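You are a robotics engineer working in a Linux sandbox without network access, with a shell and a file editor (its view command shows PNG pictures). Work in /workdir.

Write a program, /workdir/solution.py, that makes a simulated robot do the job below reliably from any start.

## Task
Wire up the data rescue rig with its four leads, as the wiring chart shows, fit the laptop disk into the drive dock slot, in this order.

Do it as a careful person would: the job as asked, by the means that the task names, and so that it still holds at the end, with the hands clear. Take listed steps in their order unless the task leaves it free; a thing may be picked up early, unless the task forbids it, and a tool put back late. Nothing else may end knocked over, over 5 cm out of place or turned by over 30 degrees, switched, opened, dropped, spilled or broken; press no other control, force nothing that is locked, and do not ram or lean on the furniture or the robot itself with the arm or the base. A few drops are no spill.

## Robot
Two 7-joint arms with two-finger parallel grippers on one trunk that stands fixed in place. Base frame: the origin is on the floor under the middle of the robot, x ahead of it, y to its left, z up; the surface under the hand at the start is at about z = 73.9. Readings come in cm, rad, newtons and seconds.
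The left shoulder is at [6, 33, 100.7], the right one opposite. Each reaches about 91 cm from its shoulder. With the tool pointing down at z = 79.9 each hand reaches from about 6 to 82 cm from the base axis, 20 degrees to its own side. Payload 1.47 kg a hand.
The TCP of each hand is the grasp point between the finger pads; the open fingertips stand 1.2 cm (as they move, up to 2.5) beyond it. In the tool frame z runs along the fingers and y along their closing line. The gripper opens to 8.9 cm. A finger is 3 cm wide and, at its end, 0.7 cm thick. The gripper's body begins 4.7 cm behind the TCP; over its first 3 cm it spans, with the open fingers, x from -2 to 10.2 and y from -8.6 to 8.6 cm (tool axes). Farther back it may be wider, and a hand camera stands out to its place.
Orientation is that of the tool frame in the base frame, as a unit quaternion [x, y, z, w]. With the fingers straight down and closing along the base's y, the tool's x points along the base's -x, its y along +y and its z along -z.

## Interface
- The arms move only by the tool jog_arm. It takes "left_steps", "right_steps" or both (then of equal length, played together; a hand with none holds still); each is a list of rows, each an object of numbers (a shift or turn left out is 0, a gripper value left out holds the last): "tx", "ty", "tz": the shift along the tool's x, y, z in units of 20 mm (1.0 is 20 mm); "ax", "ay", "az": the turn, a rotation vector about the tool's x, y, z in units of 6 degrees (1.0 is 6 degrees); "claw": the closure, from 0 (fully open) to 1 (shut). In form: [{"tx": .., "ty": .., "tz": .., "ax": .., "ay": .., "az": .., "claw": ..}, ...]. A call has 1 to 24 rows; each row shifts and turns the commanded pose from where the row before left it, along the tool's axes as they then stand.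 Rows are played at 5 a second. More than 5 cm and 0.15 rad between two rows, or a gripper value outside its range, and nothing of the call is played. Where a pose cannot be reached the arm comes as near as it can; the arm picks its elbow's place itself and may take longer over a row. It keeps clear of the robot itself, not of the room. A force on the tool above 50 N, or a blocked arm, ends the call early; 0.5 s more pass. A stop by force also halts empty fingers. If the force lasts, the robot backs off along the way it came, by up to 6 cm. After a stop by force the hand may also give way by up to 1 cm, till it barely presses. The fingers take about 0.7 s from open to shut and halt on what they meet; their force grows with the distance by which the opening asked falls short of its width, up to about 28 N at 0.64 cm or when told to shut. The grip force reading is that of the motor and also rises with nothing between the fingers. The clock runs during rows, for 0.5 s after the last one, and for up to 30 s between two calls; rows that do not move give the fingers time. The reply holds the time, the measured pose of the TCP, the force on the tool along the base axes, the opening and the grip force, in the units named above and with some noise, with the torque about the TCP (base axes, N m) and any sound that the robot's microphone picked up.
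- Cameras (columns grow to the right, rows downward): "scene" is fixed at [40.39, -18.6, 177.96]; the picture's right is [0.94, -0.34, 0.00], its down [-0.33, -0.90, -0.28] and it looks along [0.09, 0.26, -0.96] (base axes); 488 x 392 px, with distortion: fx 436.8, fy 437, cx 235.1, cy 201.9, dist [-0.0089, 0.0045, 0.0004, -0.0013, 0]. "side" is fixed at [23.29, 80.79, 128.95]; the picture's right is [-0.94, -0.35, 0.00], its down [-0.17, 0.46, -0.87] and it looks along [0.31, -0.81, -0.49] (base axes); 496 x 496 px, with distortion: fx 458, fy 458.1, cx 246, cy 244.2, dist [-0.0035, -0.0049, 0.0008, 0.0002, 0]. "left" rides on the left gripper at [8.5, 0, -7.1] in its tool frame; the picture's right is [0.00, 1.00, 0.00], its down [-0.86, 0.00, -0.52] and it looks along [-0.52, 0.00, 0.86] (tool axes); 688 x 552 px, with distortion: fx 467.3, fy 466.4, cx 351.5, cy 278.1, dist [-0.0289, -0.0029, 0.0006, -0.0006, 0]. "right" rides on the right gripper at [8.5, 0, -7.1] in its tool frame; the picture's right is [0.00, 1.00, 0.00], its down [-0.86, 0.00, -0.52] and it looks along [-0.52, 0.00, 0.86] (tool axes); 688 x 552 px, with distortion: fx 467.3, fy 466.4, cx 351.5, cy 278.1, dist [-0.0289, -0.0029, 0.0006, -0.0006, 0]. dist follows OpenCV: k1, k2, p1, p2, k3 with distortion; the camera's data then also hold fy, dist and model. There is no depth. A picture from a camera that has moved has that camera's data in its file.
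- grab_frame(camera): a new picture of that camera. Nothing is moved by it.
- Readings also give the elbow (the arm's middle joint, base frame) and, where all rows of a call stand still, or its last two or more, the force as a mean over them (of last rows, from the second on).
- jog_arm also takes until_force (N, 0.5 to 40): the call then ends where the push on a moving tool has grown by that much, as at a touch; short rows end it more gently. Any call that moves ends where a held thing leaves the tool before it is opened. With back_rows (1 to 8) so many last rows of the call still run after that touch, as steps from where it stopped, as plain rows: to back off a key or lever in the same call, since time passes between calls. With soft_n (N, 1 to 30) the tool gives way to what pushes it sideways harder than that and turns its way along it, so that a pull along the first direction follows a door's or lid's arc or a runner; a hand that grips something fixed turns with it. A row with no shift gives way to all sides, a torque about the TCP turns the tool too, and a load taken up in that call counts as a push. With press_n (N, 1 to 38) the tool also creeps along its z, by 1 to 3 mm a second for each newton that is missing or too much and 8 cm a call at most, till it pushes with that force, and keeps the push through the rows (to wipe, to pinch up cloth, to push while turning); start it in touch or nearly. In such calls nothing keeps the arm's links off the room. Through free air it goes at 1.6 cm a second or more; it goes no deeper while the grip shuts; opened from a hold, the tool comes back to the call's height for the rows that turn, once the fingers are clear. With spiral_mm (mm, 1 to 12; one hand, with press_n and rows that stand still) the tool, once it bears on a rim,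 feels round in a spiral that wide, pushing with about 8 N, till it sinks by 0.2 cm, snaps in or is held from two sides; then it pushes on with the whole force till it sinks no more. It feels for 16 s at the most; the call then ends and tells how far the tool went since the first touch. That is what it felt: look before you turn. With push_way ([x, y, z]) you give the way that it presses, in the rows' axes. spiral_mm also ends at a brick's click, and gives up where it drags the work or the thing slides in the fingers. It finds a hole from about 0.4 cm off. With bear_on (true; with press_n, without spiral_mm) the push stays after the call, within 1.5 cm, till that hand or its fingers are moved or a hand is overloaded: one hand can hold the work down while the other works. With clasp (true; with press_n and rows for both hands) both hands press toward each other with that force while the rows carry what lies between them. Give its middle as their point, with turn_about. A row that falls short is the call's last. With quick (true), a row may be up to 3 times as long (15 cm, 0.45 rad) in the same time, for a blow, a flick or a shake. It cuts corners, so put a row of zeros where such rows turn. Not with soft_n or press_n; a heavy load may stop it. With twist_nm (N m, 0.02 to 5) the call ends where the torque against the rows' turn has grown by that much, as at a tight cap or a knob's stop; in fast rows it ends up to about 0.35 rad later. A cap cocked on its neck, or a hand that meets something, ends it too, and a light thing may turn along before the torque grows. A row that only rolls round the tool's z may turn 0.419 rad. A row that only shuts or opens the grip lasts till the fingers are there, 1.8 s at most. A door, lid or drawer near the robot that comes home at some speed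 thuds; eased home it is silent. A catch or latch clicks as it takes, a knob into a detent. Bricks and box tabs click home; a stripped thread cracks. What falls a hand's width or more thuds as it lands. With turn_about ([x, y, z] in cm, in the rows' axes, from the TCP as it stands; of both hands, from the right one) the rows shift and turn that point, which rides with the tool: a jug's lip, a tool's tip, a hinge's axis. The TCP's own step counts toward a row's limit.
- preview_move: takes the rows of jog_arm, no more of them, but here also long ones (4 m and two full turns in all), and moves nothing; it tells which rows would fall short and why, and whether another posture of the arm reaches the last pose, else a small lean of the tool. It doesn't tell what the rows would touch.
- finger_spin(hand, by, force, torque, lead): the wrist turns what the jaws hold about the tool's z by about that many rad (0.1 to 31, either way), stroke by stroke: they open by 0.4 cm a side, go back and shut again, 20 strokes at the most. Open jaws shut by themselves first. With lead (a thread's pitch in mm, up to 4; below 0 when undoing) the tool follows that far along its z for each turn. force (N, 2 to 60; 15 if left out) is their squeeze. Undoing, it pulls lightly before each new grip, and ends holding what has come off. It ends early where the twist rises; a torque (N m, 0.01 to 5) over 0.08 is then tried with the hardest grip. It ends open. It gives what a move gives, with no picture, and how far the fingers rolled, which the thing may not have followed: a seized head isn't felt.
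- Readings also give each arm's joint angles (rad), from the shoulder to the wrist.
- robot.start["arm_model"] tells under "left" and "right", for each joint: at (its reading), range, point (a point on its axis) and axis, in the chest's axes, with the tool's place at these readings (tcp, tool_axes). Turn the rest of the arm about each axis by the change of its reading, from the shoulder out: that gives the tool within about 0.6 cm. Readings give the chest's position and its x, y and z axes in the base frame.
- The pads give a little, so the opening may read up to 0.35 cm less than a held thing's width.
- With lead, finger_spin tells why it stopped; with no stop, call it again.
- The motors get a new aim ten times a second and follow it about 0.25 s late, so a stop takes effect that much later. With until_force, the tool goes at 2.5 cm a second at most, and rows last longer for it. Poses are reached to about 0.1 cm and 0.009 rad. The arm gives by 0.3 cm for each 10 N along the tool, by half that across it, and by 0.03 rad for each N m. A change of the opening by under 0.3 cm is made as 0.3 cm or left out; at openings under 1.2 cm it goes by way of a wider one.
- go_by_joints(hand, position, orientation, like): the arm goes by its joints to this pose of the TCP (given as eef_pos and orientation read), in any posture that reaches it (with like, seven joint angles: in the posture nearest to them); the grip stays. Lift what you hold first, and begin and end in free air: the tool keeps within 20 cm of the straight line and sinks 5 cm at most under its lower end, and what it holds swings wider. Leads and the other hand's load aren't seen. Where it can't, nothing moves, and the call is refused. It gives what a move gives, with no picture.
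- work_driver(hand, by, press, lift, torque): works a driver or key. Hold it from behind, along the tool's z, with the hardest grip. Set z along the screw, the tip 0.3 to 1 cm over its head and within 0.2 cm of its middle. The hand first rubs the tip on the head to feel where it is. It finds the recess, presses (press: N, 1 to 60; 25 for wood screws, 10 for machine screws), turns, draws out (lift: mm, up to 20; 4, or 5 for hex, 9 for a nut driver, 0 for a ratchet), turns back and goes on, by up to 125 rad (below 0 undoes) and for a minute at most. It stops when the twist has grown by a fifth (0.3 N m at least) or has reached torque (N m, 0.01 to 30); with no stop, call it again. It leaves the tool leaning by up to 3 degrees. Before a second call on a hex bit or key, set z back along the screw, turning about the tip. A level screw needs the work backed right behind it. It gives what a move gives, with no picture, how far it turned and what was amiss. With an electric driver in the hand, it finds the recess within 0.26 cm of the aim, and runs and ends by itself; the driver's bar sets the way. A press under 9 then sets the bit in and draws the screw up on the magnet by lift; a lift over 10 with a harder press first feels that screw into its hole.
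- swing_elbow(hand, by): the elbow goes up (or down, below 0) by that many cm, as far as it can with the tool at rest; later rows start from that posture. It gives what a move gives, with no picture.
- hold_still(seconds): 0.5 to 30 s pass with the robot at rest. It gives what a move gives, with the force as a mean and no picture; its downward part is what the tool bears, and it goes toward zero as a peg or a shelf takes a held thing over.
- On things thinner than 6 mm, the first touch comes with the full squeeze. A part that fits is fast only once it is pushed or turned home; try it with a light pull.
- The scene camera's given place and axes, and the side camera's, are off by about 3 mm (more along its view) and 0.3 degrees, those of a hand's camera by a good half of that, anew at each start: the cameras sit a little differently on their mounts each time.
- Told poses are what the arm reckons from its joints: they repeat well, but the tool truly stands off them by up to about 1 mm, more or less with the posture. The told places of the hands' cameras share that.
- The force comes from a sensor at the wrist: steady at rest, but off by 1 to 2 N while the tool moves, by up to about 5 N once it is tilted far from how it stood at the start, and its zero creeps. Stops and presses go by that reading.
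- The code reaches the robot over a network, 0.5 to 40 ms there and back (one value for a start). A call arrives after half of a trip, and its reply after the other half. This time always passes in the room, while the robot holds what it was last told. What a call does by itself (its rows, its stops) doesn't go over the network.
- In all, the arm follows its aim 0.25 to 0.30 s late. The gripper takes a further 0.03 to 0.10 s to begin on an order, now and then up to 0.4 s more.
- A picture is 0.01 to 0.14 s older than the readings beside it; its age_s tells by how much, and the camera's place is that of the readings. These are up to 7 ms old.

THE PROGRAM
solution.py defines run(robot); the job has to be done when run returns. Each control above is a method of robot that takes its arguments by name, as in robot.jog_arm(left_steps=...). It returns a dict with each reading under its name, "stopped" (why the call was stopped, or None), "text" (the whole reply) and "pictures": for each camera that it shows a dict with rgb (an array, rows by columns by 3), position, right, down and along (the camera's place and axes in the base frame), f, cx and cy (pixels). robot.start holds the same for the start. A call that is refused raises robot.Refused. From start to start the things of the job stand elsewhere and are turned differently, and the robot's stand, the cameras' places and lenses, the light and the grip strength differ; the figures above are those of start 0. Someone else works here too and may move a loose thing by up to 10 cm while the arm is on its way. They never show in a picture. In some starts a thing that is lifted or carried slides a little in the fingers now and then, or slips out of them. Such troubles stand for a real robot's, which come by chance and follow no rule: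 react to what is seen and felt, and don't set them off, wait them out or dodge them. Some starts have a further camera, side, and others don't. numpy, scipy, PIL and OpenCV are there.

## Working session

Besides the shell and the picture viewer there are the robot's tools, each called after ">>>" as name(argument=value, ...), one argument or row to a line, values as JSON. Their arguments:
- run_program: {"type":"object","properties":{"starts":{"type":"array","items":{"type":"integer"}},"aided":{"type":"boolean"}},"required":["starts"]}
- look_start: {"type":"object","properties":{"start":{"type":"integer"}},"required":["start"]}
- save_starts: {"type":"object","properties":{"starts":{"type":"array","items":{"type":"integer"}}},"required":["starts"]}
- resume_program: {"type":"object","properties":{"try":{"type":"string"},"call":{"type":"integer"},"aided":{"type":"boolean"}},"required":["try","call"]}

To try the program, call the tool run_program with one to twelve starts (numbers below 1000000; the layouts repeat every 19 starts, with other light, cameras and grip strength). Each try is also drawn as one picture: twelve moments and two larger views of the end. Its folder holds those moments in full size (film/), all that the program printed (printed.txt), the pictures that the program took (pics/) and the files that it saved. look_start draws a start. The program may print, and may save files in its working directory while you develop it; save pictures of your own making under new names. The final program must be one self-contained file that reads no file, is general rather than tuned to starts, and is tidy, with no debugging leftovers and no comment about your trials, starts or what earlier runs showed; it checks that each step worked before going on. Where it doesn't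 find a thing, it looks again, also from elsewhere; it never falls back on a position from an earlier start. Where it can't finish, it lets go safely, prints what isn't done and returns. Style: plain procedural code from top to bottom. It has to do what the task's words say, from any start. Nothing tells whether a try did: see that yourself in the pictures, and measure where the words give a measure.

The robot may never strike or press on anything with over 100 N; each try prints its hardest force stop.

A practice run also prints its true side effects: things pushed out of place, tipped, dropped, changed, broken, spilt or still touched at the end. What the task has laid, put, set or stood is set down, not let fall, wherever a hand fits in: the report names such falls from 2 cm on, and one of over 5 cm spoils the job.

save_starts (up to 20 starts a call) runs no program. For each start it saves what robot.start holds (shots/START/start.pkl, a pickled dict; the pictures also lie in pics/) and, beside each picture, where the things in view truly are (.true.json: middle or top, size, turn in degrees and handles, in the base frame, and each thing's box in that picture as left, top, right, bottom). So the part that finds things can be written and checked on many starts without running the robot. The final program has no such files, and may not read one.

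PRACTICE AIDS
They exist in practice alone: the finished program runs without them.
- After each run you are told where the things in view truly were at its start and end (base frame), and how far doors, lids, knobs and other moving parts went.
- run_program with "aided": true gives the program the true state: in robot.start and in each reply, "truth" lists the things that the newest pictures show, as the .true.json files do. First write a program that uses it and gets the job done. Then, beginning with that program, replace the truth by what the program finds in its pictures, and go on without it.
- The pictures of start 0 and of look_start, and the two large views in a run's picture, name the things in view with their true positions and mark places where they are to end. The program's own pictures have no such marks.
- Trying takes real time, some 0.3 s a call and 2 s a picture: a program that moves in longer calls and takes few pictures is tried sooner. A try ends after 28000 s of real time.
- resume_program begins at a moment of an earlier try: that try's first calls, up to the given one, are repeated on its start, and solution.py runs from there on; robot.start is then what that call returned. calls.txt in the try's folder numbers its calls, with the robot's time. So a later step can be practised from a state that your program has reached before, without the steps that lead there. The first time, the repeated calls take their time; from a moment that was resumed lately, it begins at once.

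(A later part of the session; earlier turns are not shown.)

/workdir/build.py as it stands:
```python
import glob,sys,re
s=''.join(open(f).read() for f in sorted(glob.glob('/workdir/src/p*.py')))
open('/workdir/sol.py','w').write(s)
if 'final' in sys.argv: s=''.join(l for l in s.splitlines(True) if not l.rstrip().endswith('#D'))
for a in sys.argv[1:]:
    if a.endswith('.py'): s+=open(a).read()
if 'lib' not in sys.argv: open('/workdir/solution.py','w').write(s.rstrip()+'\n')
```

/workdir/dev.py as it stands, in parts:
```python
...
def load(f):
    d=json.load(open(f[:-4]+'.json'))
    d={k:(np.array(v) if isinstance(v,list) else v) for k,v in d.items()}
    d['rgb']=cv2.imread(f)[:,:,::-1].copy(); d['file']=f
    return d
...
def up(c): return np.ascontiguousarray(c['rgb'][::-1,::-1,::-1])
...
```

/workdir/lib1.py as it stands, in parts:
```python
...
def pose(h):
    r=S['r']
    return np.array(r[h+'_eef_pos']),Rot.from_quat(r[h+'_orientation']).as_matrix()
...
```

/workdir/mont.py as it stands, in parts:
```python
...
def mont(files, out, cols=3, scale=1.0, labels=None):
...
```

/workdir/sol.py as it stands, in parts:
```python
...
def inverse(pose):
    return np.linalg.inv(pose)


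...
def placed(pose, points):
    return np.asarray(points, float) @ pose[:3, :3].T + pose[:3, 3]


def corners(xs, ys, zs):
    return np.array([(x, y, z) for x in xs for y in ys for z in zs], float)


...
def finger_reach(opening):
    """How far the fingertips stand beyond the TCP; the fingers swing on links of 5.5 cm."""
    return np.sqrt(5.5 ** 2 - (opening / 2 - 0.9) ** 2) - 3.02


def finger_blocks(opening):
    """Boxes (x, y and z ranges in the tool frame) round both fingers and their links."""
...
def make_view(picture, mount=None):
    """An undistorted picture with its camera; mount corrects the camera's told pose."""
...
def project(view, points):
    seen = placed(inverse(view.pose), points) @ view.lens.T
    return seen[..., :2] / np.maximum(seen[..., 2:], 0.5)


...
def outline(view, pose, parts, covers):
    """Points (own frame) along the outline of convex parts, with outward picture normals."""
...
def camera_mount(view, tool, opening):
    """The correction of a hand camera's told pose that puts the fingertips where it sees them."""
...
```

```bash
cd /workdir && cat kin.py && cat lib1.py && cat dev.py && cat t_mount.py && cat solution.py && cat show.py mont.py
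```

```text
import numpy as np, cv2
from scipy.spatial.transform import Rotation as Rot
def rot(v): return cv2.Rodrigues(np.asarray(v,float))[0]
def rotvec(R): return Rot.from_matrix(R).as_rotvec()
def arm_of(start,h):
    m=start['arm_model'][h]; c=np.array(start['chest position']); A=np.array(start['chest axes']).T
    return dict(at=np.array(m['at']),lo=np.array(m['range'])[:,0],hi=np.array(m['range'])[:,1],point=np.array(m['point'])@A.T+c,
      axis=np.array([a/np.linalg.norm(a) for a in np.array(m['axis'])@A.T]),tcp=A@m['tcp']+c,R=Rot.from_matrix(A@np.array(m['tool_axes']).T).as_matrix())
def fk(arm,q):
    R=np.eye(3); t=np.zeros(3); P=[];A=[]
    for p,a,d in zip(arm['point'],arm['axis'],q-arm['at']):
        P.append(R@p+t);A.append(R@a)
        Q=rot(a*d); t=t+R@(p-Q@p); R=R@Q
    return R@arm['tcp']+t,R@arm['R'],np.array(P),np.array(A)
def swivel(P):
    n=P[4]-P[0]; n/=np.linalg.norm(n)
    l=np.cross([0,0,1],n); l/=np.linalg.norm(l); u=np.cross(n,l); e=P[3]-P[0]
    return np.arctan2(e@l,e@u)   # positive: elbow to the left
def ik(arm,p,R,sw,q):
    q=q.copy()
    for it in range(60):
        t,Q,P,A=fk(arm,q); s=swivel(P)
        e=np.r_[(p-t)/30,rotvec(R@Q.T),sw-s]
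        if np.abs(e).max()<1e-4: return q
        J=np.zeros((7,7)); J[:3]=np.cross(A,t-P).T/30; J[3:6]=A.T
        for j in range(4):
            P2=P.copy(); P2[j:]+=1e-4*np.cross(A[j],P[j:]-P[j]); J[6,j]=(swivel(P2)-s)/1e-4
        d=J.T@np.linalg.solve(J@J.T+1e-5*np.eye(7),e)
        q+=d*min(1,0.4/np.abs(d).max())
    return None
import numpy as np, cv2, time, pickle
from scipy.spatial.transform import Rotation as Rot

def tool_axes(yaw=0.0, tilt=0.0):
    t=np.radians(tilt)
    R=np.array([[-np.cos(t),0,np.sin(t)],[0,1,0],[-np.sin(t),0,-np.cos(t)]])
    return Rot.from_euler('z',yaw,degrees=True).as_matrix()@R
S={}
def note(r):
    S['r']=r
    return r
def pose(h):
    r=S['r']
    return np.array(r[h+'_eef_pos']),Rot.from_quat(r[h+'_orientation']).as_matrix()
def rows_between(p0,R0,p1,R1,step=4.0,turn=0.14,claw=None):
    rv=Rot.from_matrix(R0.T@R1).as_rotvec()
    n=max(1,int(np.ceil(np.linalg.norm(p1-p0)/step)),int(np.ceil(np.linalg.norm(rv)/turn)))
    rows=[];R=R0
    for i in range(n):
        d=R.T@(p1-p0)/n/2; a=np.degrees(rv/n)/6
        row=dict(tx=float(d[0]),ty=float(d[1]),tz=float(d[2]),ax=float(a[0]),ay=float(a[1]),az=float(a[2]))
        if claw is not None: row['claw']=claw
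        rows.append(row); R=R@Rot.from_rotvec(rv/n).as_matrix()
    return rows
def move(robot,h,p,R,step=4.0,claw=None,**kw):
    p=np.array(p,float)
    p0,R0=S.get(h) or pose(h)
    rows=rows_between(p0,R0,p,R,step,claw=claw)
    for i in range(0,len(rows),24):
        r=note(robot.jog_arm(**{h+'_steps':rows[i:i+24]},**kw))
        if r['stopped']: break
    q,Q=pose(h)
    S[h]=None if r['stopped'] else (p,R)
    print('move',h,np.round(p,2),'err',np.round(q-p,2),np.round(np.degrees(Rot.from_matrix(Q@R.T).as_rotvec()),2),'F',r[h+'_ft_force'],'w',r[h+'_grip_width'],r['stopped'],r['clock'])
    return r
import numpy as np, cv2
from scipy.spatial.transform import Rotation as Rot
def rot(v): return cv2.Rodrigues(np.asarray(v,float))[0]
def rotvec(R): return Rot.from_matrix(R).as_rotvec()
def arm_of(start,h):
    m=start['arm_model'][h]; c=np.array(start['chest position']); A=np.array(start['chest axes']).T
    return dict(at=np.array(m['at']),lo=np.array(m['range'])[:,0],hi=np.array(m['range'])[:,1],point=np.array(m['point'])@A.T+c,
      axis=np.array([a/np.linalg.norm(a) for a in np.array(m['axis'])@A.T]),tcp=A@m['tcp']+c,R=Rot.from_matrix(A@np.array(m['tool_axes']).T).as_matrix())
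def fk(arm,q):
    R=np.eye(3); t=np.zeros(3); P=[];A=[]
    for p,a,d in zip(arm['point'],arm['axis'],q-arm['at']):
        P.append(R@p+t);A.append(R@a)
        Q=rot(a*d); t=t+R@(p-Q@p); R=R@Q
    return R@arm['tcp']+t,R@arm['R'],np.array(P),np.array(A)
def swivel(P):
    n=P[4]-P[0]; n/=np.linalg.norm(n)
    l=np.cross([0,0,1],n); l/=np.linalg.norm(l); u=np.cross(n,l); e=P[3]-P[0]
    return np.arctan2(e@l,e@u)   # positive: elbow to the left
def ik(arm,p,R,sw,q):
    q=q.copy()
    for it in range(60):
        t,Q,P,A=fk(arm,q); s=swivel(P)
        e=np.r_[(p-t)/30,rotvec(R@Q.T),sw-s]
        if np.abs(e).max()<1e-4: return q
        J=np.zeros((7,7)); J[:3]=np.cross(A,t-P).T/30; J[3:6]=A.T
        for j in range(4):
            P2=P.copy(); P2[j:]+=1e-4*np.cross(A[j],P[j:]-P[j]); J[6,j]=(swivel(P2)-s)/1e-4
        d=J.T@np.linalg.solve(J@J.T+1e-5*np.eye(7),e)
        q+=d*min(1,0.4/np.abs(d).max())
    return None
np.set_printoptions(precision=2,suppress=True,linewidth=160)
def gbj(robot,h,p,R,sw=0,branch=-1):
    a=arm_of(robot.start,h) if 'arm_model' in robot.start else S['arm'+h]
    p=np.array(p,float)
    sg=-1 if h=='left' else 1
    q=np.array(S['r'][h+'_joint angles'])
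    az=np.arctan2(*(p-a['point'][0])[1::-1])
    q=ik(a,p,R,np.radians(sw),np.array([sg*az,0.4,0,2.1,0,0.7,-3.0]))
    q[6]=(q[6]+np.pi)%(2*np.pi)-np.pi
    t=S['r']['clock']
    try:
        r=note(robot.go_by_joints(hand=h,position=p.tolist(),orientation=Rot.from_matrix(R).as_quat().tolist(),like=q.tolist()))
    except robot.Refused as e:
        print('refused',e,q); return
    pp,Q=pose(h); S[h]=(p,R)
    print('gbj',h,p,'err',pp-p,np.degrees(Rot.from_matrix(Q@R.T).as_rotvec()),'q',q,'dq',np.array(r[h+'_joint angles'])-q,r['stopped'],round(r['clock']-t,1))
    return r
def extra(r): 
    e=[l for l in r['text'].split('\n') if not l.startswith(('left_','right_','chest','clock','left joints','right joints'))]
    if e: print('   >>',e)
_move=move
def move(robot,h,p,R,step=4.0,claw=None,**kw):
    r=_move(robot,h,p,R,step,claw,**kw); extra(r); return r
def heading(y): return np.array([np.cos(np.radians(y)),np.sin(np.radians(y)),0])
UP=np.array([0,0,1.])
def trial(robot,h,c,yaw,size,sock,syaw,sw1,sw2,off=(0,0)):
    g=lambda:robot.grab_frame(camera=h)
    w,t,L=size; n=heading(yaw); R=tool_axes(yaw)
    tip=2.85
    p=np.array([c[0],c[1],73.9+2.45])+n*(L/2-tip)
    gbj(robot,h,p+6*UP,R,sw1)
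    move(robot,h,p+.7*UP,R,claw=1-(w+1.6)/8.9); g()
    move(robot,h,p-.5*UP,R,step=.1,until_force=3)
    q=pose(h)[0]; p[2]=q[2]+.2
    move(robot,h,p,R)
    r=note(robot.jog_arm(**{h+'_steps':[{'claw':1}]})); print('grip',r[h+'_grip_width'],r[h+'_grasp_force'],r[h+'_ft_force'],r[h+'_eef_pos']); g()
    z0=r[h+'_eef_pos'][2]
    move(robot,h,p+4*UP,R); g()
    n=heading(syaw); R=tool_axes(syaw)
    s=np.array(sock)-n*tip+off[0]*np.cross(UP,n); s[2]=z0+4.6-t/2+off[1]
    gbj(robot,h,s-2.5*n,R,sw2); move(robot,h,s-2*n,R); g()
    move(robot,h,s-.4*n,R); g()
    for d in np.arange(-.2,1.5,.15):
        r=move(robot,h,s+d*n,R)
        if abs(r[h+'_ft_force'][0])>36 or r['stopped']: break
    g()
    q=pose(h)[0]; move(robot,h,q,R)
    r=note(robot.jog_arm(**{h+'_steps':[{'claw':1-(w+1.0)/8.9}]})); g()
    move(robot,h,q+6*UP-2*n,R); g()
import numpy as np, cv2, json, glob, pickle
from mont import mont
def load(f):
    d=json.load(open(f[:-4]+'.json'))
    d={k:(np.array(v) if isinstance(v,list) else v) for k,v in d.items()}
    d['rgb']=cv2.imread(f)[:,:,::-1].copy(); d['file']=f
    return d
def pics(run,cam=''):
    return [load(f) for f in sorted(glob.glob(f'runs/{run}*/pics/*{cam}.png'),key=lambda f:int(f.split('/')[-1].split('_')[0]))]
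def project(c,P):
    d=np.asarray(P,float)-c['position']
    z=d@c['along']; x=d@c['right']/z; y=d@c['down']/z
    k1,k2,p1,p2,k3=c['dist']; r=x*x+y*y
    g=1+r*(k1+r*(k2+r*k3))
    return np.stack([c['f']*(x*g+2*p1*x*y+p2*(r+2*x*x))+c['cx'],c['fy']*(y*g+p1*(r+2*y*y)+2*p2*x*y)+c['cy']],-1)
def ortho(c,o,u,v,us,vs):
    P=o+us[None,:,None]*u+vs[:,None,None]*v
    m=project(c,P).astype(np.float32)
    return cv2.remap(c['rgb'],m[...,0],m[...,1],cv2.INTER_CUBIC)
def truth(i):
    T={}
    for f in glob.glob(f'shots/{i}/pics/*.true.json'):
        for t in json.load(open(f))['things']:
            T[(t['name'],tuple(t.get('centre',t.get('top'))))]=t
    return list(T.values())
def up(c): return np.ascontiguousarray(c['rgb'][::-1,::-1,::-1])
def grid(c,o,u,v,u0,u1,v0,v1,res,step=1,gain=1):
    im=ortho(c,np.array(o,float),np.array(u,float),np.array(v,float),np.arange(u0,u1,res),np.arange(v1,v0,-res))[:,:,::-1]
    im=(255*(im/255.)**(1/gain)).astype(np.uint8).copy()
    for a in np.arange(np.ceil(u0/step)*step,u1,step):
        for b in np.arange(np.ceil(v0/step)*step,v1,step):
            cv2.circle(im,(int(round((a-u0)/res)),int(round((v1-b)/res))),1,(0,0,255),-1)
        cv2.putText(im,'%g'%a,(int((a-u0)/res)-5,im.shape[0]-4),0,.35,(0,255,255))
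    for b in np.arange(np.ceil(v0/step)*step,v1,step): cv2.putText(im,'%g'%b,(0,int((v1-b)/res)+3),0,.35,(0,255,255))
    return im
import sol; from sol import *; import dev, pickle; from mont import mont
np.set_printoptions(precision=3,suppress=True,linewidth=160)
ims=[];M={'left':[],'right':[]}
for i in range(20):
    d=pickle.load(open(f'shots/{i}/start.pkl','rb'))
    for h in ('left','right'):
        v=make_view(d['pictures'][h]); T=np.eye(4); T[:3,:3]=Rotation.from_quat(d[h+'_orientation']).as_matrix(); T[:3,3]=d[h+'_eef_pos']; w=d[h+'_grip_width']
        m,s=camera_mount(v,T,w); M[h].append(np.r_[difference(np.eye(4),m),s])
        if i in (1,2,9) and h=='left':
            v.pose=v.pose@m; im=cv2.resize((v.rgb.clip(0,1.2)/1.2)**.5*255,None,fx=3,fy=3,interpolation=cv2.INTER_CUBIC).clip(0,255).astype(np.uint8)
            for p in project(v,placed(T,outline(v,T,finger_pads(w),[])[0])): cv2.circle(im,(int(p[0]*3+1.5),int(p[1]*3+1.5)),1,(0,0,255),-1)
            for b in finger_blocks(w): cv2.polylines(im,[cv2.convexHull((project(v,placed(T,corners(*b)))*3+1.5).astype(np.int32))],True,(0,255,0))
            ims.append(im[::-1,::-1][:660,:600])
for h in M: a=np.array(M[h]); print(h,a.mean(0),a.std(0),a[:,6].min())
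mont(ims,'v/a.png',3)
import numpy as np, cv2, time, pickle
from scipy.spatial.transform import Rotation as Rot

def tool_axes(yaw=0.0, tilt=0.0):
    t=np.radians(tilt)
    R=np.array([[-np.cos(t),0,np.sin(t)],[0,1,0],[-np.sin(t),0,-np.cos(t)]])
    return Rot.from_euler('z',yaw,degrees=True).as_matrix()@R
S={}
def note(r):
    S['r']=r
    return r
def pose(h):
    r=S['r']
    return np.array(r[h+'_eef_pos']),Rot.from_quat(r[h+'_orientation']).as_matrix()
def rows_between(p0,R0,p1,R1,step=4.0,turn=0.14,claw=None):
    rv=Rot.from_matrix(R0.T@R1).as_rotvec()
    n=max(1,int(np.ceil(np.linalg.norm(p1-p0)/step)),int(np.ceil(np.linalg.norm(rv)/turn)))
    rows=[];R=R0
    for i in range(n):
        d=R.T@(p1-p0)/n/2; a=np.degrees(rv/n)/6
        row=dict(tx=float(d[0]),ty=float(d[1]),tz=float(d[2]),ax=float(a[0]),ay=float(a[1]),az=float(a[2]))
        if claw is not None: row['claw']=claw
        rows.append(row); R=R@Rot.from_rotvec(rv/n).as_matrix()
    return rows
def move(robot,h,p,R,step=4.0,claw=None,**kw):
    p=np.array(p,float)
    p0,R0=S.get(h) or pose(h)
    rows=rows_between(p0,R0,p,R,step,claw=claw)
    for i in range(0,len(rows),24):
        r=note(robot.jog_arm(**{h+'_steps':rows[i:i+24]},**kw))
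        if r['stopped']: break
    q,Q=pose(h)
    S[h]=None if r['stopped'] else (p,R)
    print('move',h,np.round(p,2),'err',np.round(q-p,2),np.round(np.degrees(Rot.from_matrix(Q@R.T).as_rotvec()),2),'F',r[h+'_ft_force'],'w',r[h+'_grip_width'],r['stopped'],r['clock'])
    return r
import numpy as np, cv2
from scipy.spatial.transform import Rotation as Rot
def rot(v): return cv2.Rodrigues(np.asarray(v,float))[0]
def rotvec(R): return Rot.from_matrix(R).as_rotvec()
def arm_of(start,h):
    m=start['arm_model'][h]; c=np.array(start['chest position']); A=np.array(start['chest axes']).T
    return dict(at=np.array(m['at']),lo=np.array(m['range'])[:,0],hi=np.array(m['range'])[:,1],point=np.array(m['point'])@A.T+c,
      axis=np.array([a/np.linalg.norm(a) for a in np.array(m['axis'])@A.T]),tcp=A@m['tcp']+c,R=Rot.from_matrix(A@np.array(m['tool_axes']).T).as_matrix())
def fk(arm,q):
    R=np.eye(3); t=np.zeros(3); P=[];A=[]
    for p,a,d in zip(arm['point'],arm['axis'],q-arm['at']):
        P.append(R@p+t);A.append(R@a)
        Q=rot(a*d); t=t+R@(p-Q@p); R=R@Q
    return R@arm['tcp']+t,R@arm['R'],np.array(P),np.array(A)
def swivel(P):
    n=P[4]-P[0]; n/=np.linalg.norm(n)
    l=np.cross([0,0,1],n); l/=np.linalg.norm(l); u=np.cross(n,l); e=P[3]-P[0]
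    return np.arctan2(e@l,e@u)   # positive: elbow to the left
def ik(arm,p,R,sw,q):
    q=q.copy()
    for it in range(60):
        t,Q,P,A=fk(arm,q); s=swivel(P)
        e=np.r_[(p-t)/30,rotvec(R@Q.T),sw-s]
        if np.abs(e).max()<1e-4: return q
        J=np.zeros((7,7)); J[:3]=np.cross(A,t-P).T/30; J[3:6]=A.T
        for j in range(4):
            P2=P.copy(); P2[j:]+=1e-4*np.cross(A[j],P[j:]-P[j]); J[6,j]=(swivel(P2)-s)/1e-4
        d=J.T@np.linalg.solve(J@J.T+1e-5*np.eye(7),e)
        q+=d*min(1,0.4/np.abs(d).max())
    return None
np.set_printoptions(precision=2,suppress=True,linewidth=160)
def gbj(robot,h,p,R,sw=0,branch=-1):
    a=arm_of(robot.start,h) if 'arm_model' in robot.start else S['arm'+h]
    p=np.array(p,float)
    sg=-1 if h=='left' else 1
    q=np.array(S['r'][h+'_joint angles'])
    az=np.arctan2(*(p-a['point'][0])[1::-1])
    q=ik(a,p,R,np.radians(sw),np.array([sg*az,0.4,0,2.1,0,0.7,-3.0]))
    q[6]=(q[6]+np.pi)%(2*np.pi)-np.pi
    t=S['r']['clock']
    try:
        r=note(robot.go_by_joints(hand=h,position=p.tolist(),orientation=Rot.from_matrix(R).as_quat().tolist(),like=q.tolist()))
    except robot.Refused as e:
        print('refused',e,q); return
    pp,Q=pose(h); S[h]=(p,R)
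    print('gbj',h,p,'err',pp-p,np.degrees(Rot.from_matrix(Q@R.T).as_rotvec()),'q',q,'dq',np.array(r[h+'_joint angles'])-q,r['stopped'],round(r['clock']-t,1))
    return r
def extra(r): 
    e=[l for l in r['text'].split('\n') if not l.startswith(('left_','right_','chest','clock','left joints','right joints'))]
    if e: print('   >>',e)
_move=move
def move(robot,h,p,R,step=4.0,claw=None,**kw):
    r=_move(robot,h,p,R,step,claw,**kw); extra(r); return r
def heading(y): return np.array([np.cos(np.radians(y)),np.sin(np.radians(y)),0])
UP=np.array([0,0,1.])
def trial(robot,h,c,yaw,size,sock,syaw,sw1,sw2,off=(0,0)):
    g=lambda:robot.grab_frame(camera=h)
    w,t,L=size; n=heading(yaw); R=tool_axes(yaw)
    tip=2.85
    p=np.array([c[0],c[1],73.9+2.45])+n*(L/2-tip)
    gbj(robot,h,p+6*UP,R,sw1)
    move(robot,h,p+.7*UP,R,claw=1-(w+1.6)/8.9); g()
    move(robot,h,p-.5*UP,R,step=.1,until_force=3)
    q=pose(h)[0]; p[2]=q[2]+.2
    move(robot,h,p,R)
    r=note(robot.jog_arm(**{h+'_steps':[{'claw':1}]})); print('grip',r[h+'_grip_width'],r[h+'_grasp_force'],r[h+'_ft_force'],r[h+'_eef_pos']); g()
    z0=r[h+'_eef_pos'][2]
    move(robot,h,p+4*UP,R); g()
    n=heading(syaw); R=tool_axes(syaw)
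    s=np.array(sock)-n*tip+off[0]*np.cross(UP,n); s[2]=z0+4.6-t/2+off[1]
    gbj(robot,h,s-2.5*n,R,sw2); move(robot,h,s-2*n,R); g()
    move(robot,h,s-.4*n,R); g()
    for d in np.arange(-.2,1.5,.15):
        r=move(robot,h,s+d*n,R)
        if abs(r[h+'_ft_force'][0])>36 or r['stopped']: break
    g()
    q=pose(h)[0]; move(robot,h,q,R)
    r=note(robot.jog_arm(**{h+'_steps':[{'claw':1-(w+1.0)/8.9}]})); g()
    move(robot,h,q+6*UP-2*n,R); g()
import io, contextlib
def qmove(*a,**k):
    with contextlib.redirect_stdout(io.StringIO()): return move(*a,**k)
def exact(robot,h,p,R):
    aim=p.copy()
    for i in range(4):
        qmove(robot,h,aim,R); e=pose(h)[0]-p
        if np.abs(e[1:]).max()<.03: break
        aim-=.8*e
def probe(robot,h,c,yaw,size,sock,syaw,sw1,sw2):
    g=lambda:robot.grab_frame(camera=h)
    w,t,L=size; n=heading(yaw); R=tool_axes(yaw)
    tip=2.85
    p=np.array([c[0],c[1],73.9+2.45])+n*(L/2-tip)
    gbj(robot,h,p+6*UP,R,sw1)
    qmove(robot,h,p+.7*UP,R,claw=1-(w+1.6)/8.9)
    qmove(robot,h,p-.5*UP,R,step=.1,until_force=3)
    q=pose(h)[0]; p[2]=q[2]+.15
    qmove(robot,h,p,R)
    r=note(robot.jog_arm(**{h+'_steps':[{'claw':1}]})); print('grip',q[2],r[h+'_grip_width'],r[h+'_grasp_force'],r[h+'_ft_force'],r[h+'_eef_pos']); g()
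    z0=r[h+'_eef_pos'][2]
    qmove(robot,h,p+4*UP,R); g()
    n=heading(syaw); R0=tool_axes(syaw); l=np.cross(UP,n)
    s=np.array(sock)-n*tip; s[2]=z0+4.5-t/2
    T=s+n*tip; T[2]=78.4
    gbj(robot,h,s-2.5*n,R0,sw2); qmove(robot,h,s-2*n,R0); g()
    for dy,dz,pit in [(0,0,0),(.1,0,0),(-.1,0,0),(.2,0,0),(-.2,0,0),(.3,0,0),(-.3,0,0),(0,.1,0),(0,-.1,0),(0,.2,0),(0,-.2,0),(0,.3,0),(0,-.3,0),(0,0,5),(0,0,-5)]:
        R=tool_axes(syaw,pit); a=T+R@R0.T@(s-T)+dy*l+dz*UP
        exact(robot,h,a-.4*n,R); f0=np.array(S['r'][h+'_ft_force']); out=[]
        for d in (.35,.6,.9):
            r=qmove(robot,h,a+d*n,R,step=.15); e=pose(h)[0]-a
            out.append(f"{e@n:.2f} {e@l:.2f} {e[2]:.2f} F{np.array(r[h+'_ft_force'])-f0}")
        print('P',dy,dz,pit,' | '.join(out)); extra(r)
        qmove(robot,h,a-.4*n,R,step=.3)
    exact(robot,h,s-.4*n,R0); g()
    for d in np.arange(.6,3,.25):
        r=move(robot,h,s+d*n,R0)
        if abs(r[h+'_ft_force'][0])>30 or r['stopped']: break
    g()
    q=pose(h)[0]; move(robot,h,q,R0)
    r=note(robot.jog_arm(**{h+'_steps':[{'claw':1-(w+1.0)/8.9}]}))
    move(robot,h,q+8*UP-2*n,R0); g()
def run(robot):
    note(robot.start)
    gbj(robot,'left',[42,30,100],tool_axes(),30)
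    probe(robot,'right',(54.2,-8.3),-25,(1.6,1.4,4.3),(62.77,-17.2,78.4),1.5,0,0)
    probe(robot,'right',(48.5,-25.8),10,(2.1,1.1,3.9),(63.28,-32.24,78.4),2.3,-20,-17)
    h='left'; R=tool_axes(76,20); c=np.array([43,40.7,83.3]); g=lambda:robot.grab_frame(camera=h)
    gbj(robot,h,c+6*UP-3*heading(76),R); g()
    move(robot,h,c,R,step=2); g()
    r=note(robot.jog_arm(left_steps=[{'claw':1}])); print(r['left_grip_width'],r['left_grasp_force'],r['left_ft_force']); g()
    for d in (.5,1,2,4,9): move(robot,h,c+d*UP,R,step=1)
    g(); R=tool_axes(1.3,20); c=np.array([67.4,23,83.3+3.7])
    gbj(robot,h,c+5*UP,R,5); g()
    for d in np.arange(3,-1.5,-.3):
        r=move(robot,h,c+d*UP,R,step=.5)
        if abs(r['left_ft_force'][2])>30: break
    g(); move(robot,h,pose(h)[0],R); note(robot.jog_arm(left_steps=[{'claw':0}])); move(robot,h,c+6*UP-3*heading(0),R); g()
import sys
from dev import *
P=[c for c in pics(sys.argv[1]) if not c['file'].split('/')[-1].startswith('000')]
sel=eval(sys.argv[2]); crop=eval(sys.argv[3]) if len(sys.argv)>3 else (0,552,0,688); cols=int(sys.argv[4]) if len(sys.argv)>4 else 3; sc=float(sys.argv[5]) if len(sys.argv)>5 else 1
mont([(up(P[i]) if P[i]['rgb'].shape[1]==688 else P[i]['rgb'][:,:,::-1])[crop[0]:crop[1],crop[2]:crop[3]] for i in sel],'v/a.png',cols,sc,labels=[f"{i}:{P[i]['file'].split('/')[-1][:5]}" for i in sel])
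import cv2, numpy as np, sys
def mont(files, out, cols=3, scale=1.0, labels=None):
    ims=[cv2.imread(f) if isinstance(f,str) else f for f in files]
    h=max(i.shape[0] for i in ims); w=max(i.shape[1] for i in ims)
    rows=(len(ims)+cols-1)//cols
    M=np.zeros((rows*h,cols*w,3),np.uint8)
    for k,i in enumerate(ims):
        if i.ndim==2: i=cv2.cvtColor(i,cv2.COLOR_GRAY2BGR)
        i=i.copy()
        if labels: cv2.putText(i,str(labels[k]),(3,16),0,0.55,(0,255,255),1,cv2.LINE_AA)
        M[k//cols*h:k//cols*h+i.shape[0],k%cols*w:k%cols*w+i.shape[1]]=i
    if scale!=1: M=cv2.resize(M,None,fx=scale,fy=scale,interpolation=cv2.INTER_AREA if scale<1 else cv2.INTER_CUBIC)
    cv2.imwrite(out,M)
```

View /workdir/start0/pics/000_scene.png

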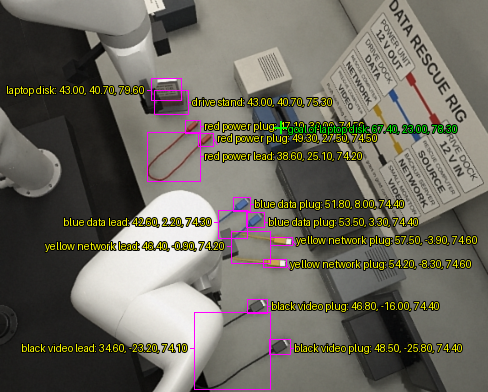

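```bash
cd /workdir && python -c "
from dev import *
import pickle
ims=[]
for i in (0,3,7,12):
    d=pickle.load(open(f'shots/{i}/start.pkl','rb'))
    P=d['pictures']
    ims+= [cv2.resize(np.ascontiguousarray(P['scene']['rgb'][:,:,::-1]),None,fx=1.4,fy=1.4), up(P['left']), up(P['right'])]
    print(list(P), d['left_eef_pos'], d['right_eef_pos'])
mont(ims,'v/a.png',3,0.8)
print(d.keys())
"; ls runs; cat shots/0/pics/*scene*.true.json | head -c 3000
```

```text
['scene', 'right', 'left', 'side'] [39.27, 24.52, 110.93] [38.27, -8.15, 110.38]
['scene', 'right', 'left', 'side'] [41.55, 20.54, 102.6] [37.0, -12.77, 110.74]
['scene', 'right', 'left', 'side'] [43.8, 14.79, 101.26] [37.08, -12.66, 111.15]
['scene', 'right', 'left', 'side'] [40.33, 22.68, 106.92] [38.27, -8.39, 109.34]
dict_keys(['stopped', 'text', 'clock', 'left_eef_pos', 'left_orientation', 'left_ft_force', 'left_moment', 'left_grip_width', 'left_grasp_force', 'left_joint angles', 'left_elbow', 'right_eef_pos', 'right_orientation', 'right_ft_force', 'right_moment', 'right_grip_width', 'right_grasp_force', 'right_joint angles', 'right_elbow', 'chest position', 'chest axes', 'pictures', 'arm_model'])
002_start0
003_start0
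004_start0
005_start0
006_start0
{"time_s": 0.0, "things": [{"name": "red power lead", "centre": [38.6, 25.1, 74.2], "corners": [[46.8, 26.3, 74.5], [44.6, 30.8, 74.5], [32.5, 24.4, 74.1], [34.7, 20.8, 74.1]], "top_z": 74.5, "box": [147, 132, 200, 181]}, {"name": "red power plug", "centre": [47.1, 32.0, 74.5], "size": [1.2, 1.2, 4.0], "yaw": -64.0, "tilt": 90, "foot_top_z": [73.9, 75.1], "box": [185, 120, 200, 133]}, {"name": "red power plug", "centre": [49.3, 27.5, 74.5], "size": [1.2, 1.2, 4.0], "yaw": -64.0, "tilt": 90, "foot_top_z": [73.9, 75.1], "box": [198, 133, 213, 146]}, {"name": "blue data lead", "centre": [42.6, 2.2, 74.3], "corners": [[50.9, 2.4, 74.4], [49.2, 7.1, 74.4], [35.9, 1.9, 74.1], [37.1, -1.1, 74.3]], "top_z": 74.5, "box": [218, 210, 247, 238]}, {"name": "blue data plug", "centre": [51.8, 8.0, 74.4], "size": [1.7, 1.0, 3.9], "yaw": -71.0, "tilt": 90, "foot_top_z": [73.9, 74.9], "box": [233, 197, 250, 211]}, {"name": "blue data plug", "centre": [53.5, 3.3, 74.4], "size": [1.7, 1.0, 3.9], "yaw": -70.0, "tilt": 89, "foot_top_z": [73.9, 74.9], "box": [246, 212, 264, 227]}, {"name": "yellow network lead", "centre": [46.4, -0.9, 74.2], "corners": [[54.9, -2.5, 74.6], [42.3, 3.9, 74.1], [40.2, 0.0, 74.1], [51.6, -7.0, 74.6]], "top_z": 74.7, "box": [231, 231, 270, 263]}, {"name": "yellow network plug", "centre": [57.5, -3.9, 74.6], "size": [1.6, 1.4, 4.3], "yaw": -118.0, "tilt": 90, "foot_top_z": [73.9, 75.3], "box": [270, 237, 292, 245]}, {"name": "yellow network plug", "centre": [54.2, -8.3, 74.6], "size": [1.6, 1.4, 4.3], "yaw": -115.0, "tilt": 90, "foot_top_z": [73.9, 75.3], "box": [263, 259, 286, 267]}, {"name": "black video lead", "centre": [34.6, -23.2, 74.1], "corners": [[45.8, -26.3, 74.4], [44.1, -16.4, 74.4], [27.4, -20.3, 74.0], [28.8, -28.1, 74.0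]], "top_z": 74.5, "box": [194, 312, 270, 389]}, {"name": "black video plug", "centre": [46.8, -16.0, 74.4], "size": [2.1, 1.1, 3.9], "yaw": -80.0, "tilt": 90, "foot_top_z": [73.9, 75.0], "box": [247, 299, 267, 313]}, {"name": "black video plug", "centre": [48.5, -25.8, 74.4], "size": [2.1, 1.1, 3.9], "yaw": -80.0, "tilt": 90, "foot_top_z": [73.9, 75.0], "box": [269, 339, 290, 354]}, {"name": "laptop disk", "centre": [43.0, 40.7, 79.6], "size": [7.0, 1.0, 10.0], "yaw": -14.0, "tilt": 0, "foot_top_z": [74.6, 84.6], "box": [151, 78, 181, 100]}, {"name": "drive dock slot", "top": [67.4, 23.0, 78.3], "size": [7.1, 1.1], "yaw": -89.0}, {"name": "drive stand", "centre": [43.0, 40.7, 75.3], "size": [9.6, 6.0, 2.8], "yaw": -14.0, "tilt": 0, "foot_top_z": [73.9, 76.6], "box": [154, 90, 188, 114]}]}
```

View /workdir/v/a.png

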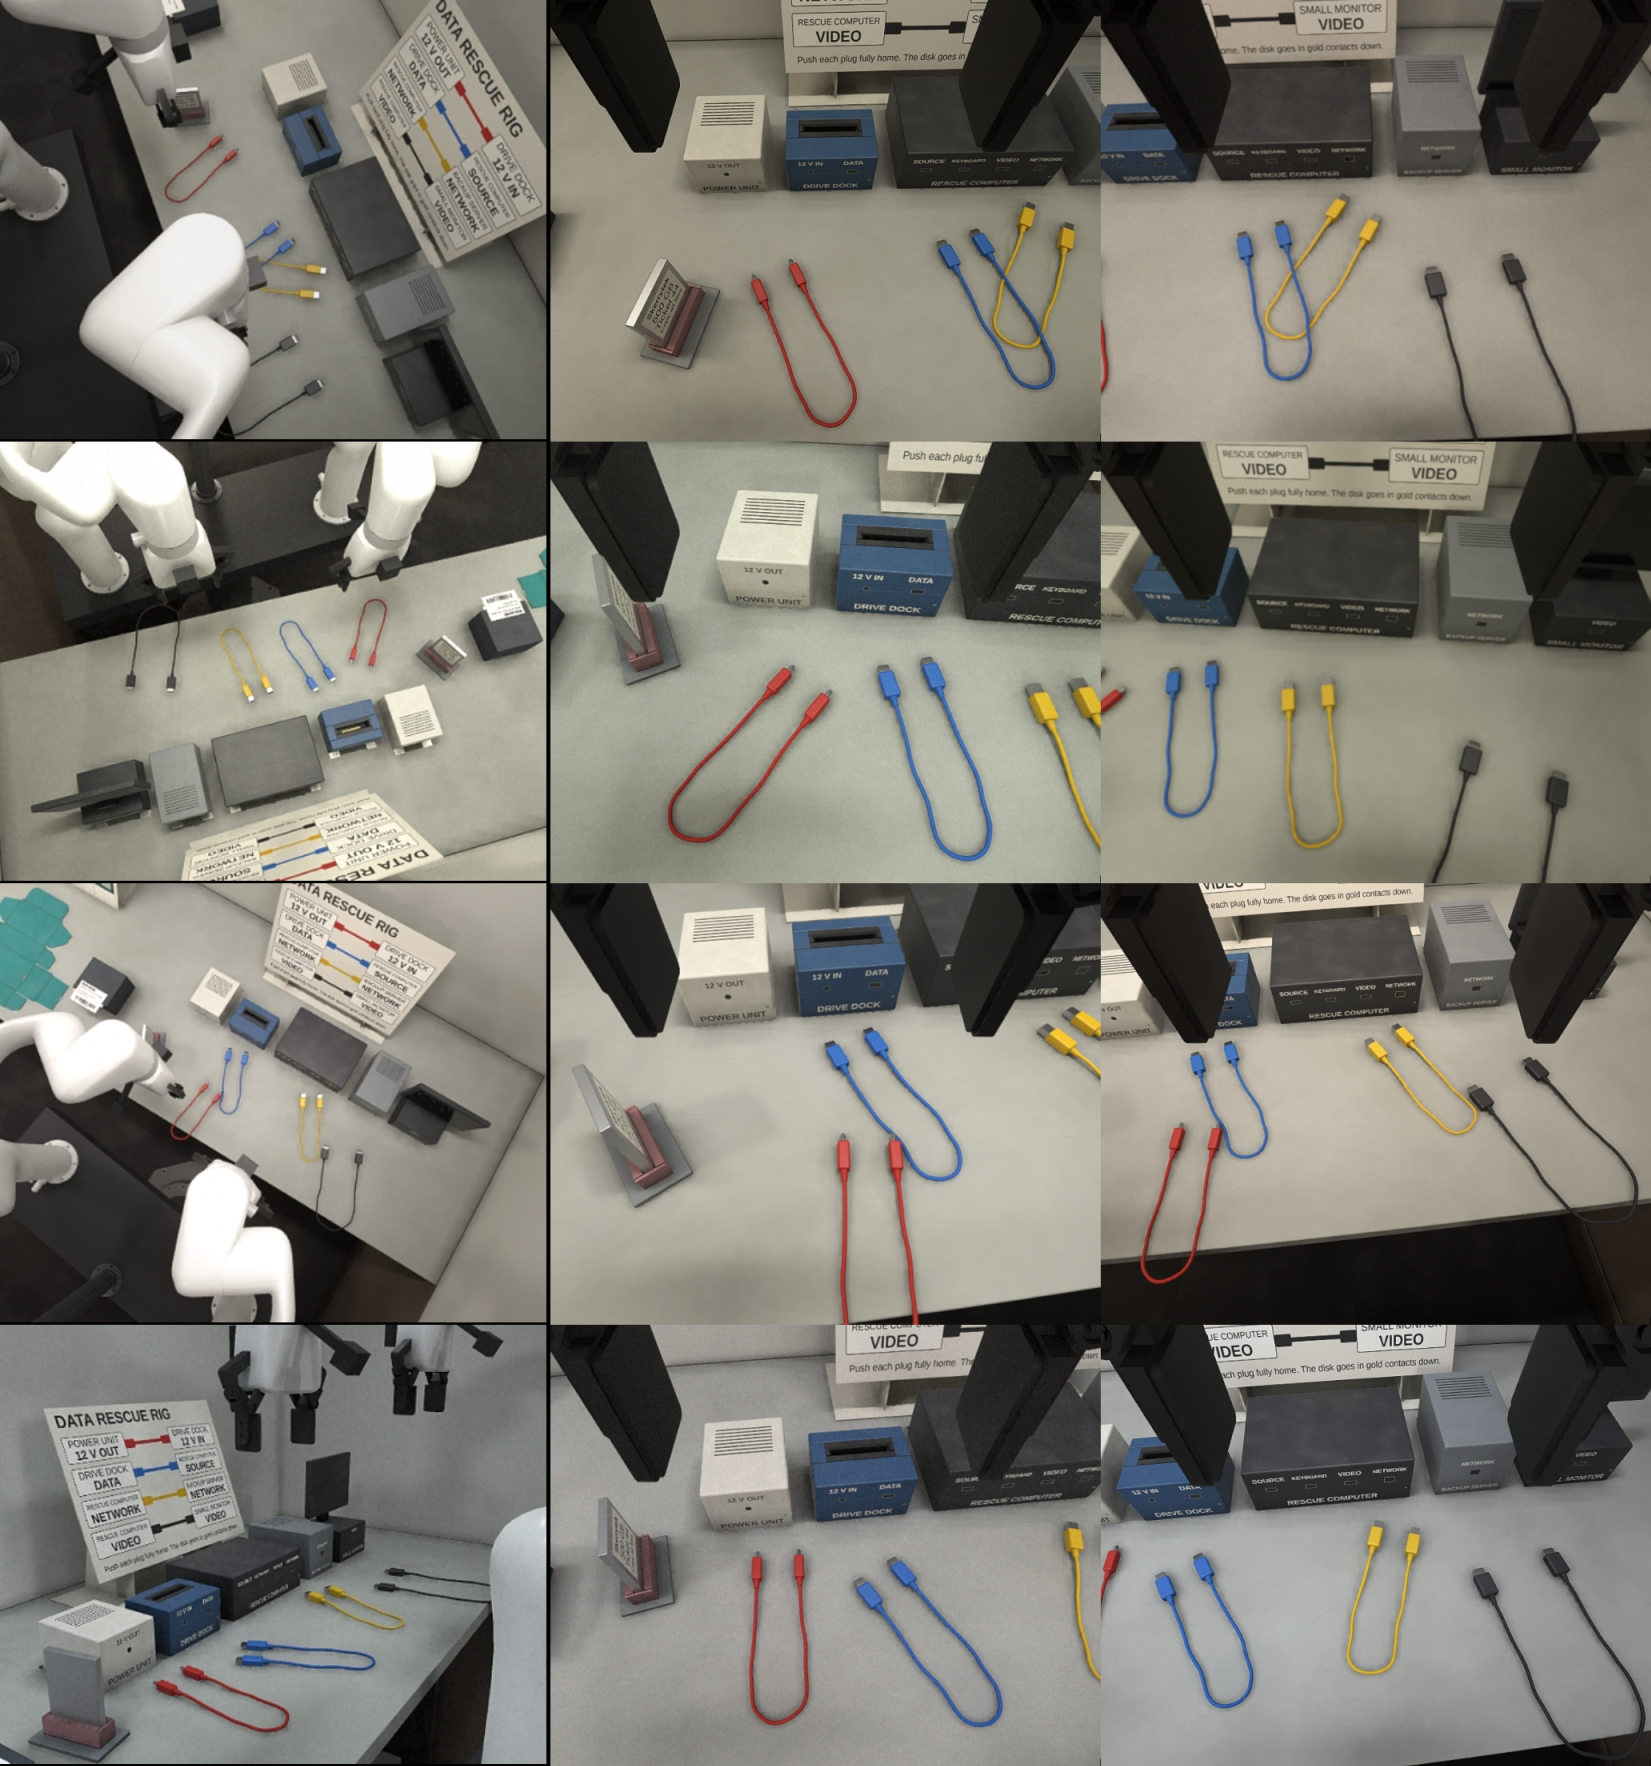

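```bash
cd /workdir && cat > t_mount2.py <<'E'
import sol; from sol import *; import dev, pickle; from mont import mont
np.set_printoptions(precision=3,suppress=True,linewidth=160)
V=[]
for i in range(20):
    d=pickle.load(open(f'shots/{i}/start.pkl','rb'))
    for h in ('left','right'):
        v=make_view(d['pictures'][h]); T=np.eye(4); T[:3,:3]=Rotation.from_quat(d[h+'_orientation']).as_matrix(); T[:3,3]=d[h+'_eef_pos']; w=d[h+'_grip_width']
        V.append((v,T,w))
def mk(padlen,padw,padt,plt,rad,half=1.6):
    def finger_pads(opening):
        end, arc = finger_reach(opening), np.linspace(0, np.pi / 2, 7)
        def plate(half,end,outs,side):
            edge = [(sign * (half-rad + rad * np.cos(angle)), end - rad + rad * np.sin(angle))
                for angle in arc for sign in (-1, 1)] + [(-half, end - 3.6), (half, end - 3.6)]
            return [(x, side * (opening / 2 + out), z) for x, z in edge for out in outs]
        return [np.array(plate(half-padw,end-padlen,(0,),side)+plate(half,end,(padt,plt),side)) for side in (-1, 1)]
    return finger_pads
def ev(*a,show=False):
    sol.finger_pads=mk(*a); M=[];ims=[]
    for k,(v,T,w) in enumerate(V):
        m,s=camera_mount(v,T,w); 
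        C=inverse(T)@v.pose@m
        M.append(np.r_[(C[:3,3]-[8.5,0,-7.1])@C[:3,:3],s])
        if show and k in (2,4,18):
            u=SimpleNamespace(**vars(v)); u.pose=v.pose@m; im=cv2.resize((v.rgb.clip(0,1.2)/1.2)**.5*255,None,fx=4,fy=4,interpolation=cv2.INTER_CUBIC).clip(0,255).astype(np.uint8)
            for p in project(u,placed(T,outline(u,T,sol.finger_pads(w),[corners(*b) for b in finger_blocks(w)[4:]])[0])): cv2.circle(im,(int(p[0]*4+2),int(p[1]*4+2)),1,(0,0,255),-1)
            ims.append(im[::-1,::-1][:860,100:760])
    M=np.array(M); print(a,M.mean(0),M.std(0))
    if show: mont(ims,'v/a.png',3)
ev(0,0,0,.6,.4); ev(0,0,0,.64,.4); ev(.1,.1,.15,.64,.4); ev(.05,.05,.15,.64,.4);ev(.05,.05,.15,.64,.6);ev(.05,.05,.15,.64,.25); ev(.1,.1,.15,.7,.4); ev(.1,.1,.15,.64,.4,show=True)
E
python build.py lib && python t_mount2.py
```

```text
(0, 0, 0, 0.6, 0.4) [-0.013  0.07   0.185  0.635] [0.112 0.111 0.177 0.094]
(0, 0, 0, 0.64, 0.4) [-0.018  0.073  0.183  0.601] [0.112 0.113 0.174 0.087]
(0.1, 0.1, 0.15, 0.64, 0.4) [-0.016  0.048  0.069  0.642] [0.11  0.101 0.175 0.107]
(0.05, 0.05, 0.15, 0.64, 0.4) [-0.014  0.05   0.12   0.645] [0.113 0.104 0.173 0.097]
(0.05, 0.05, 0.15, 0.64, 0.6) [-0.016  0.08   0.097  0.617] [0.114 0.109 0.184 0.085]
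(0.05, 0.05, 0.15, 0.64, 0.25) [-0.009  0.051  0.126  0.598] [0.113 0.102 0.171 0.081]
(0.1, 0.1, 0.15, 0.7, 0.4) [-0.017  0.037  0.048  0.641] [0.115 0.107 0.17  0.091]
(0.1, 0.1, 0.15, 0.64, 0.4) [-0.016  0.048  0.069  0.642] [0.11  0.101 0.175 0.107]
```

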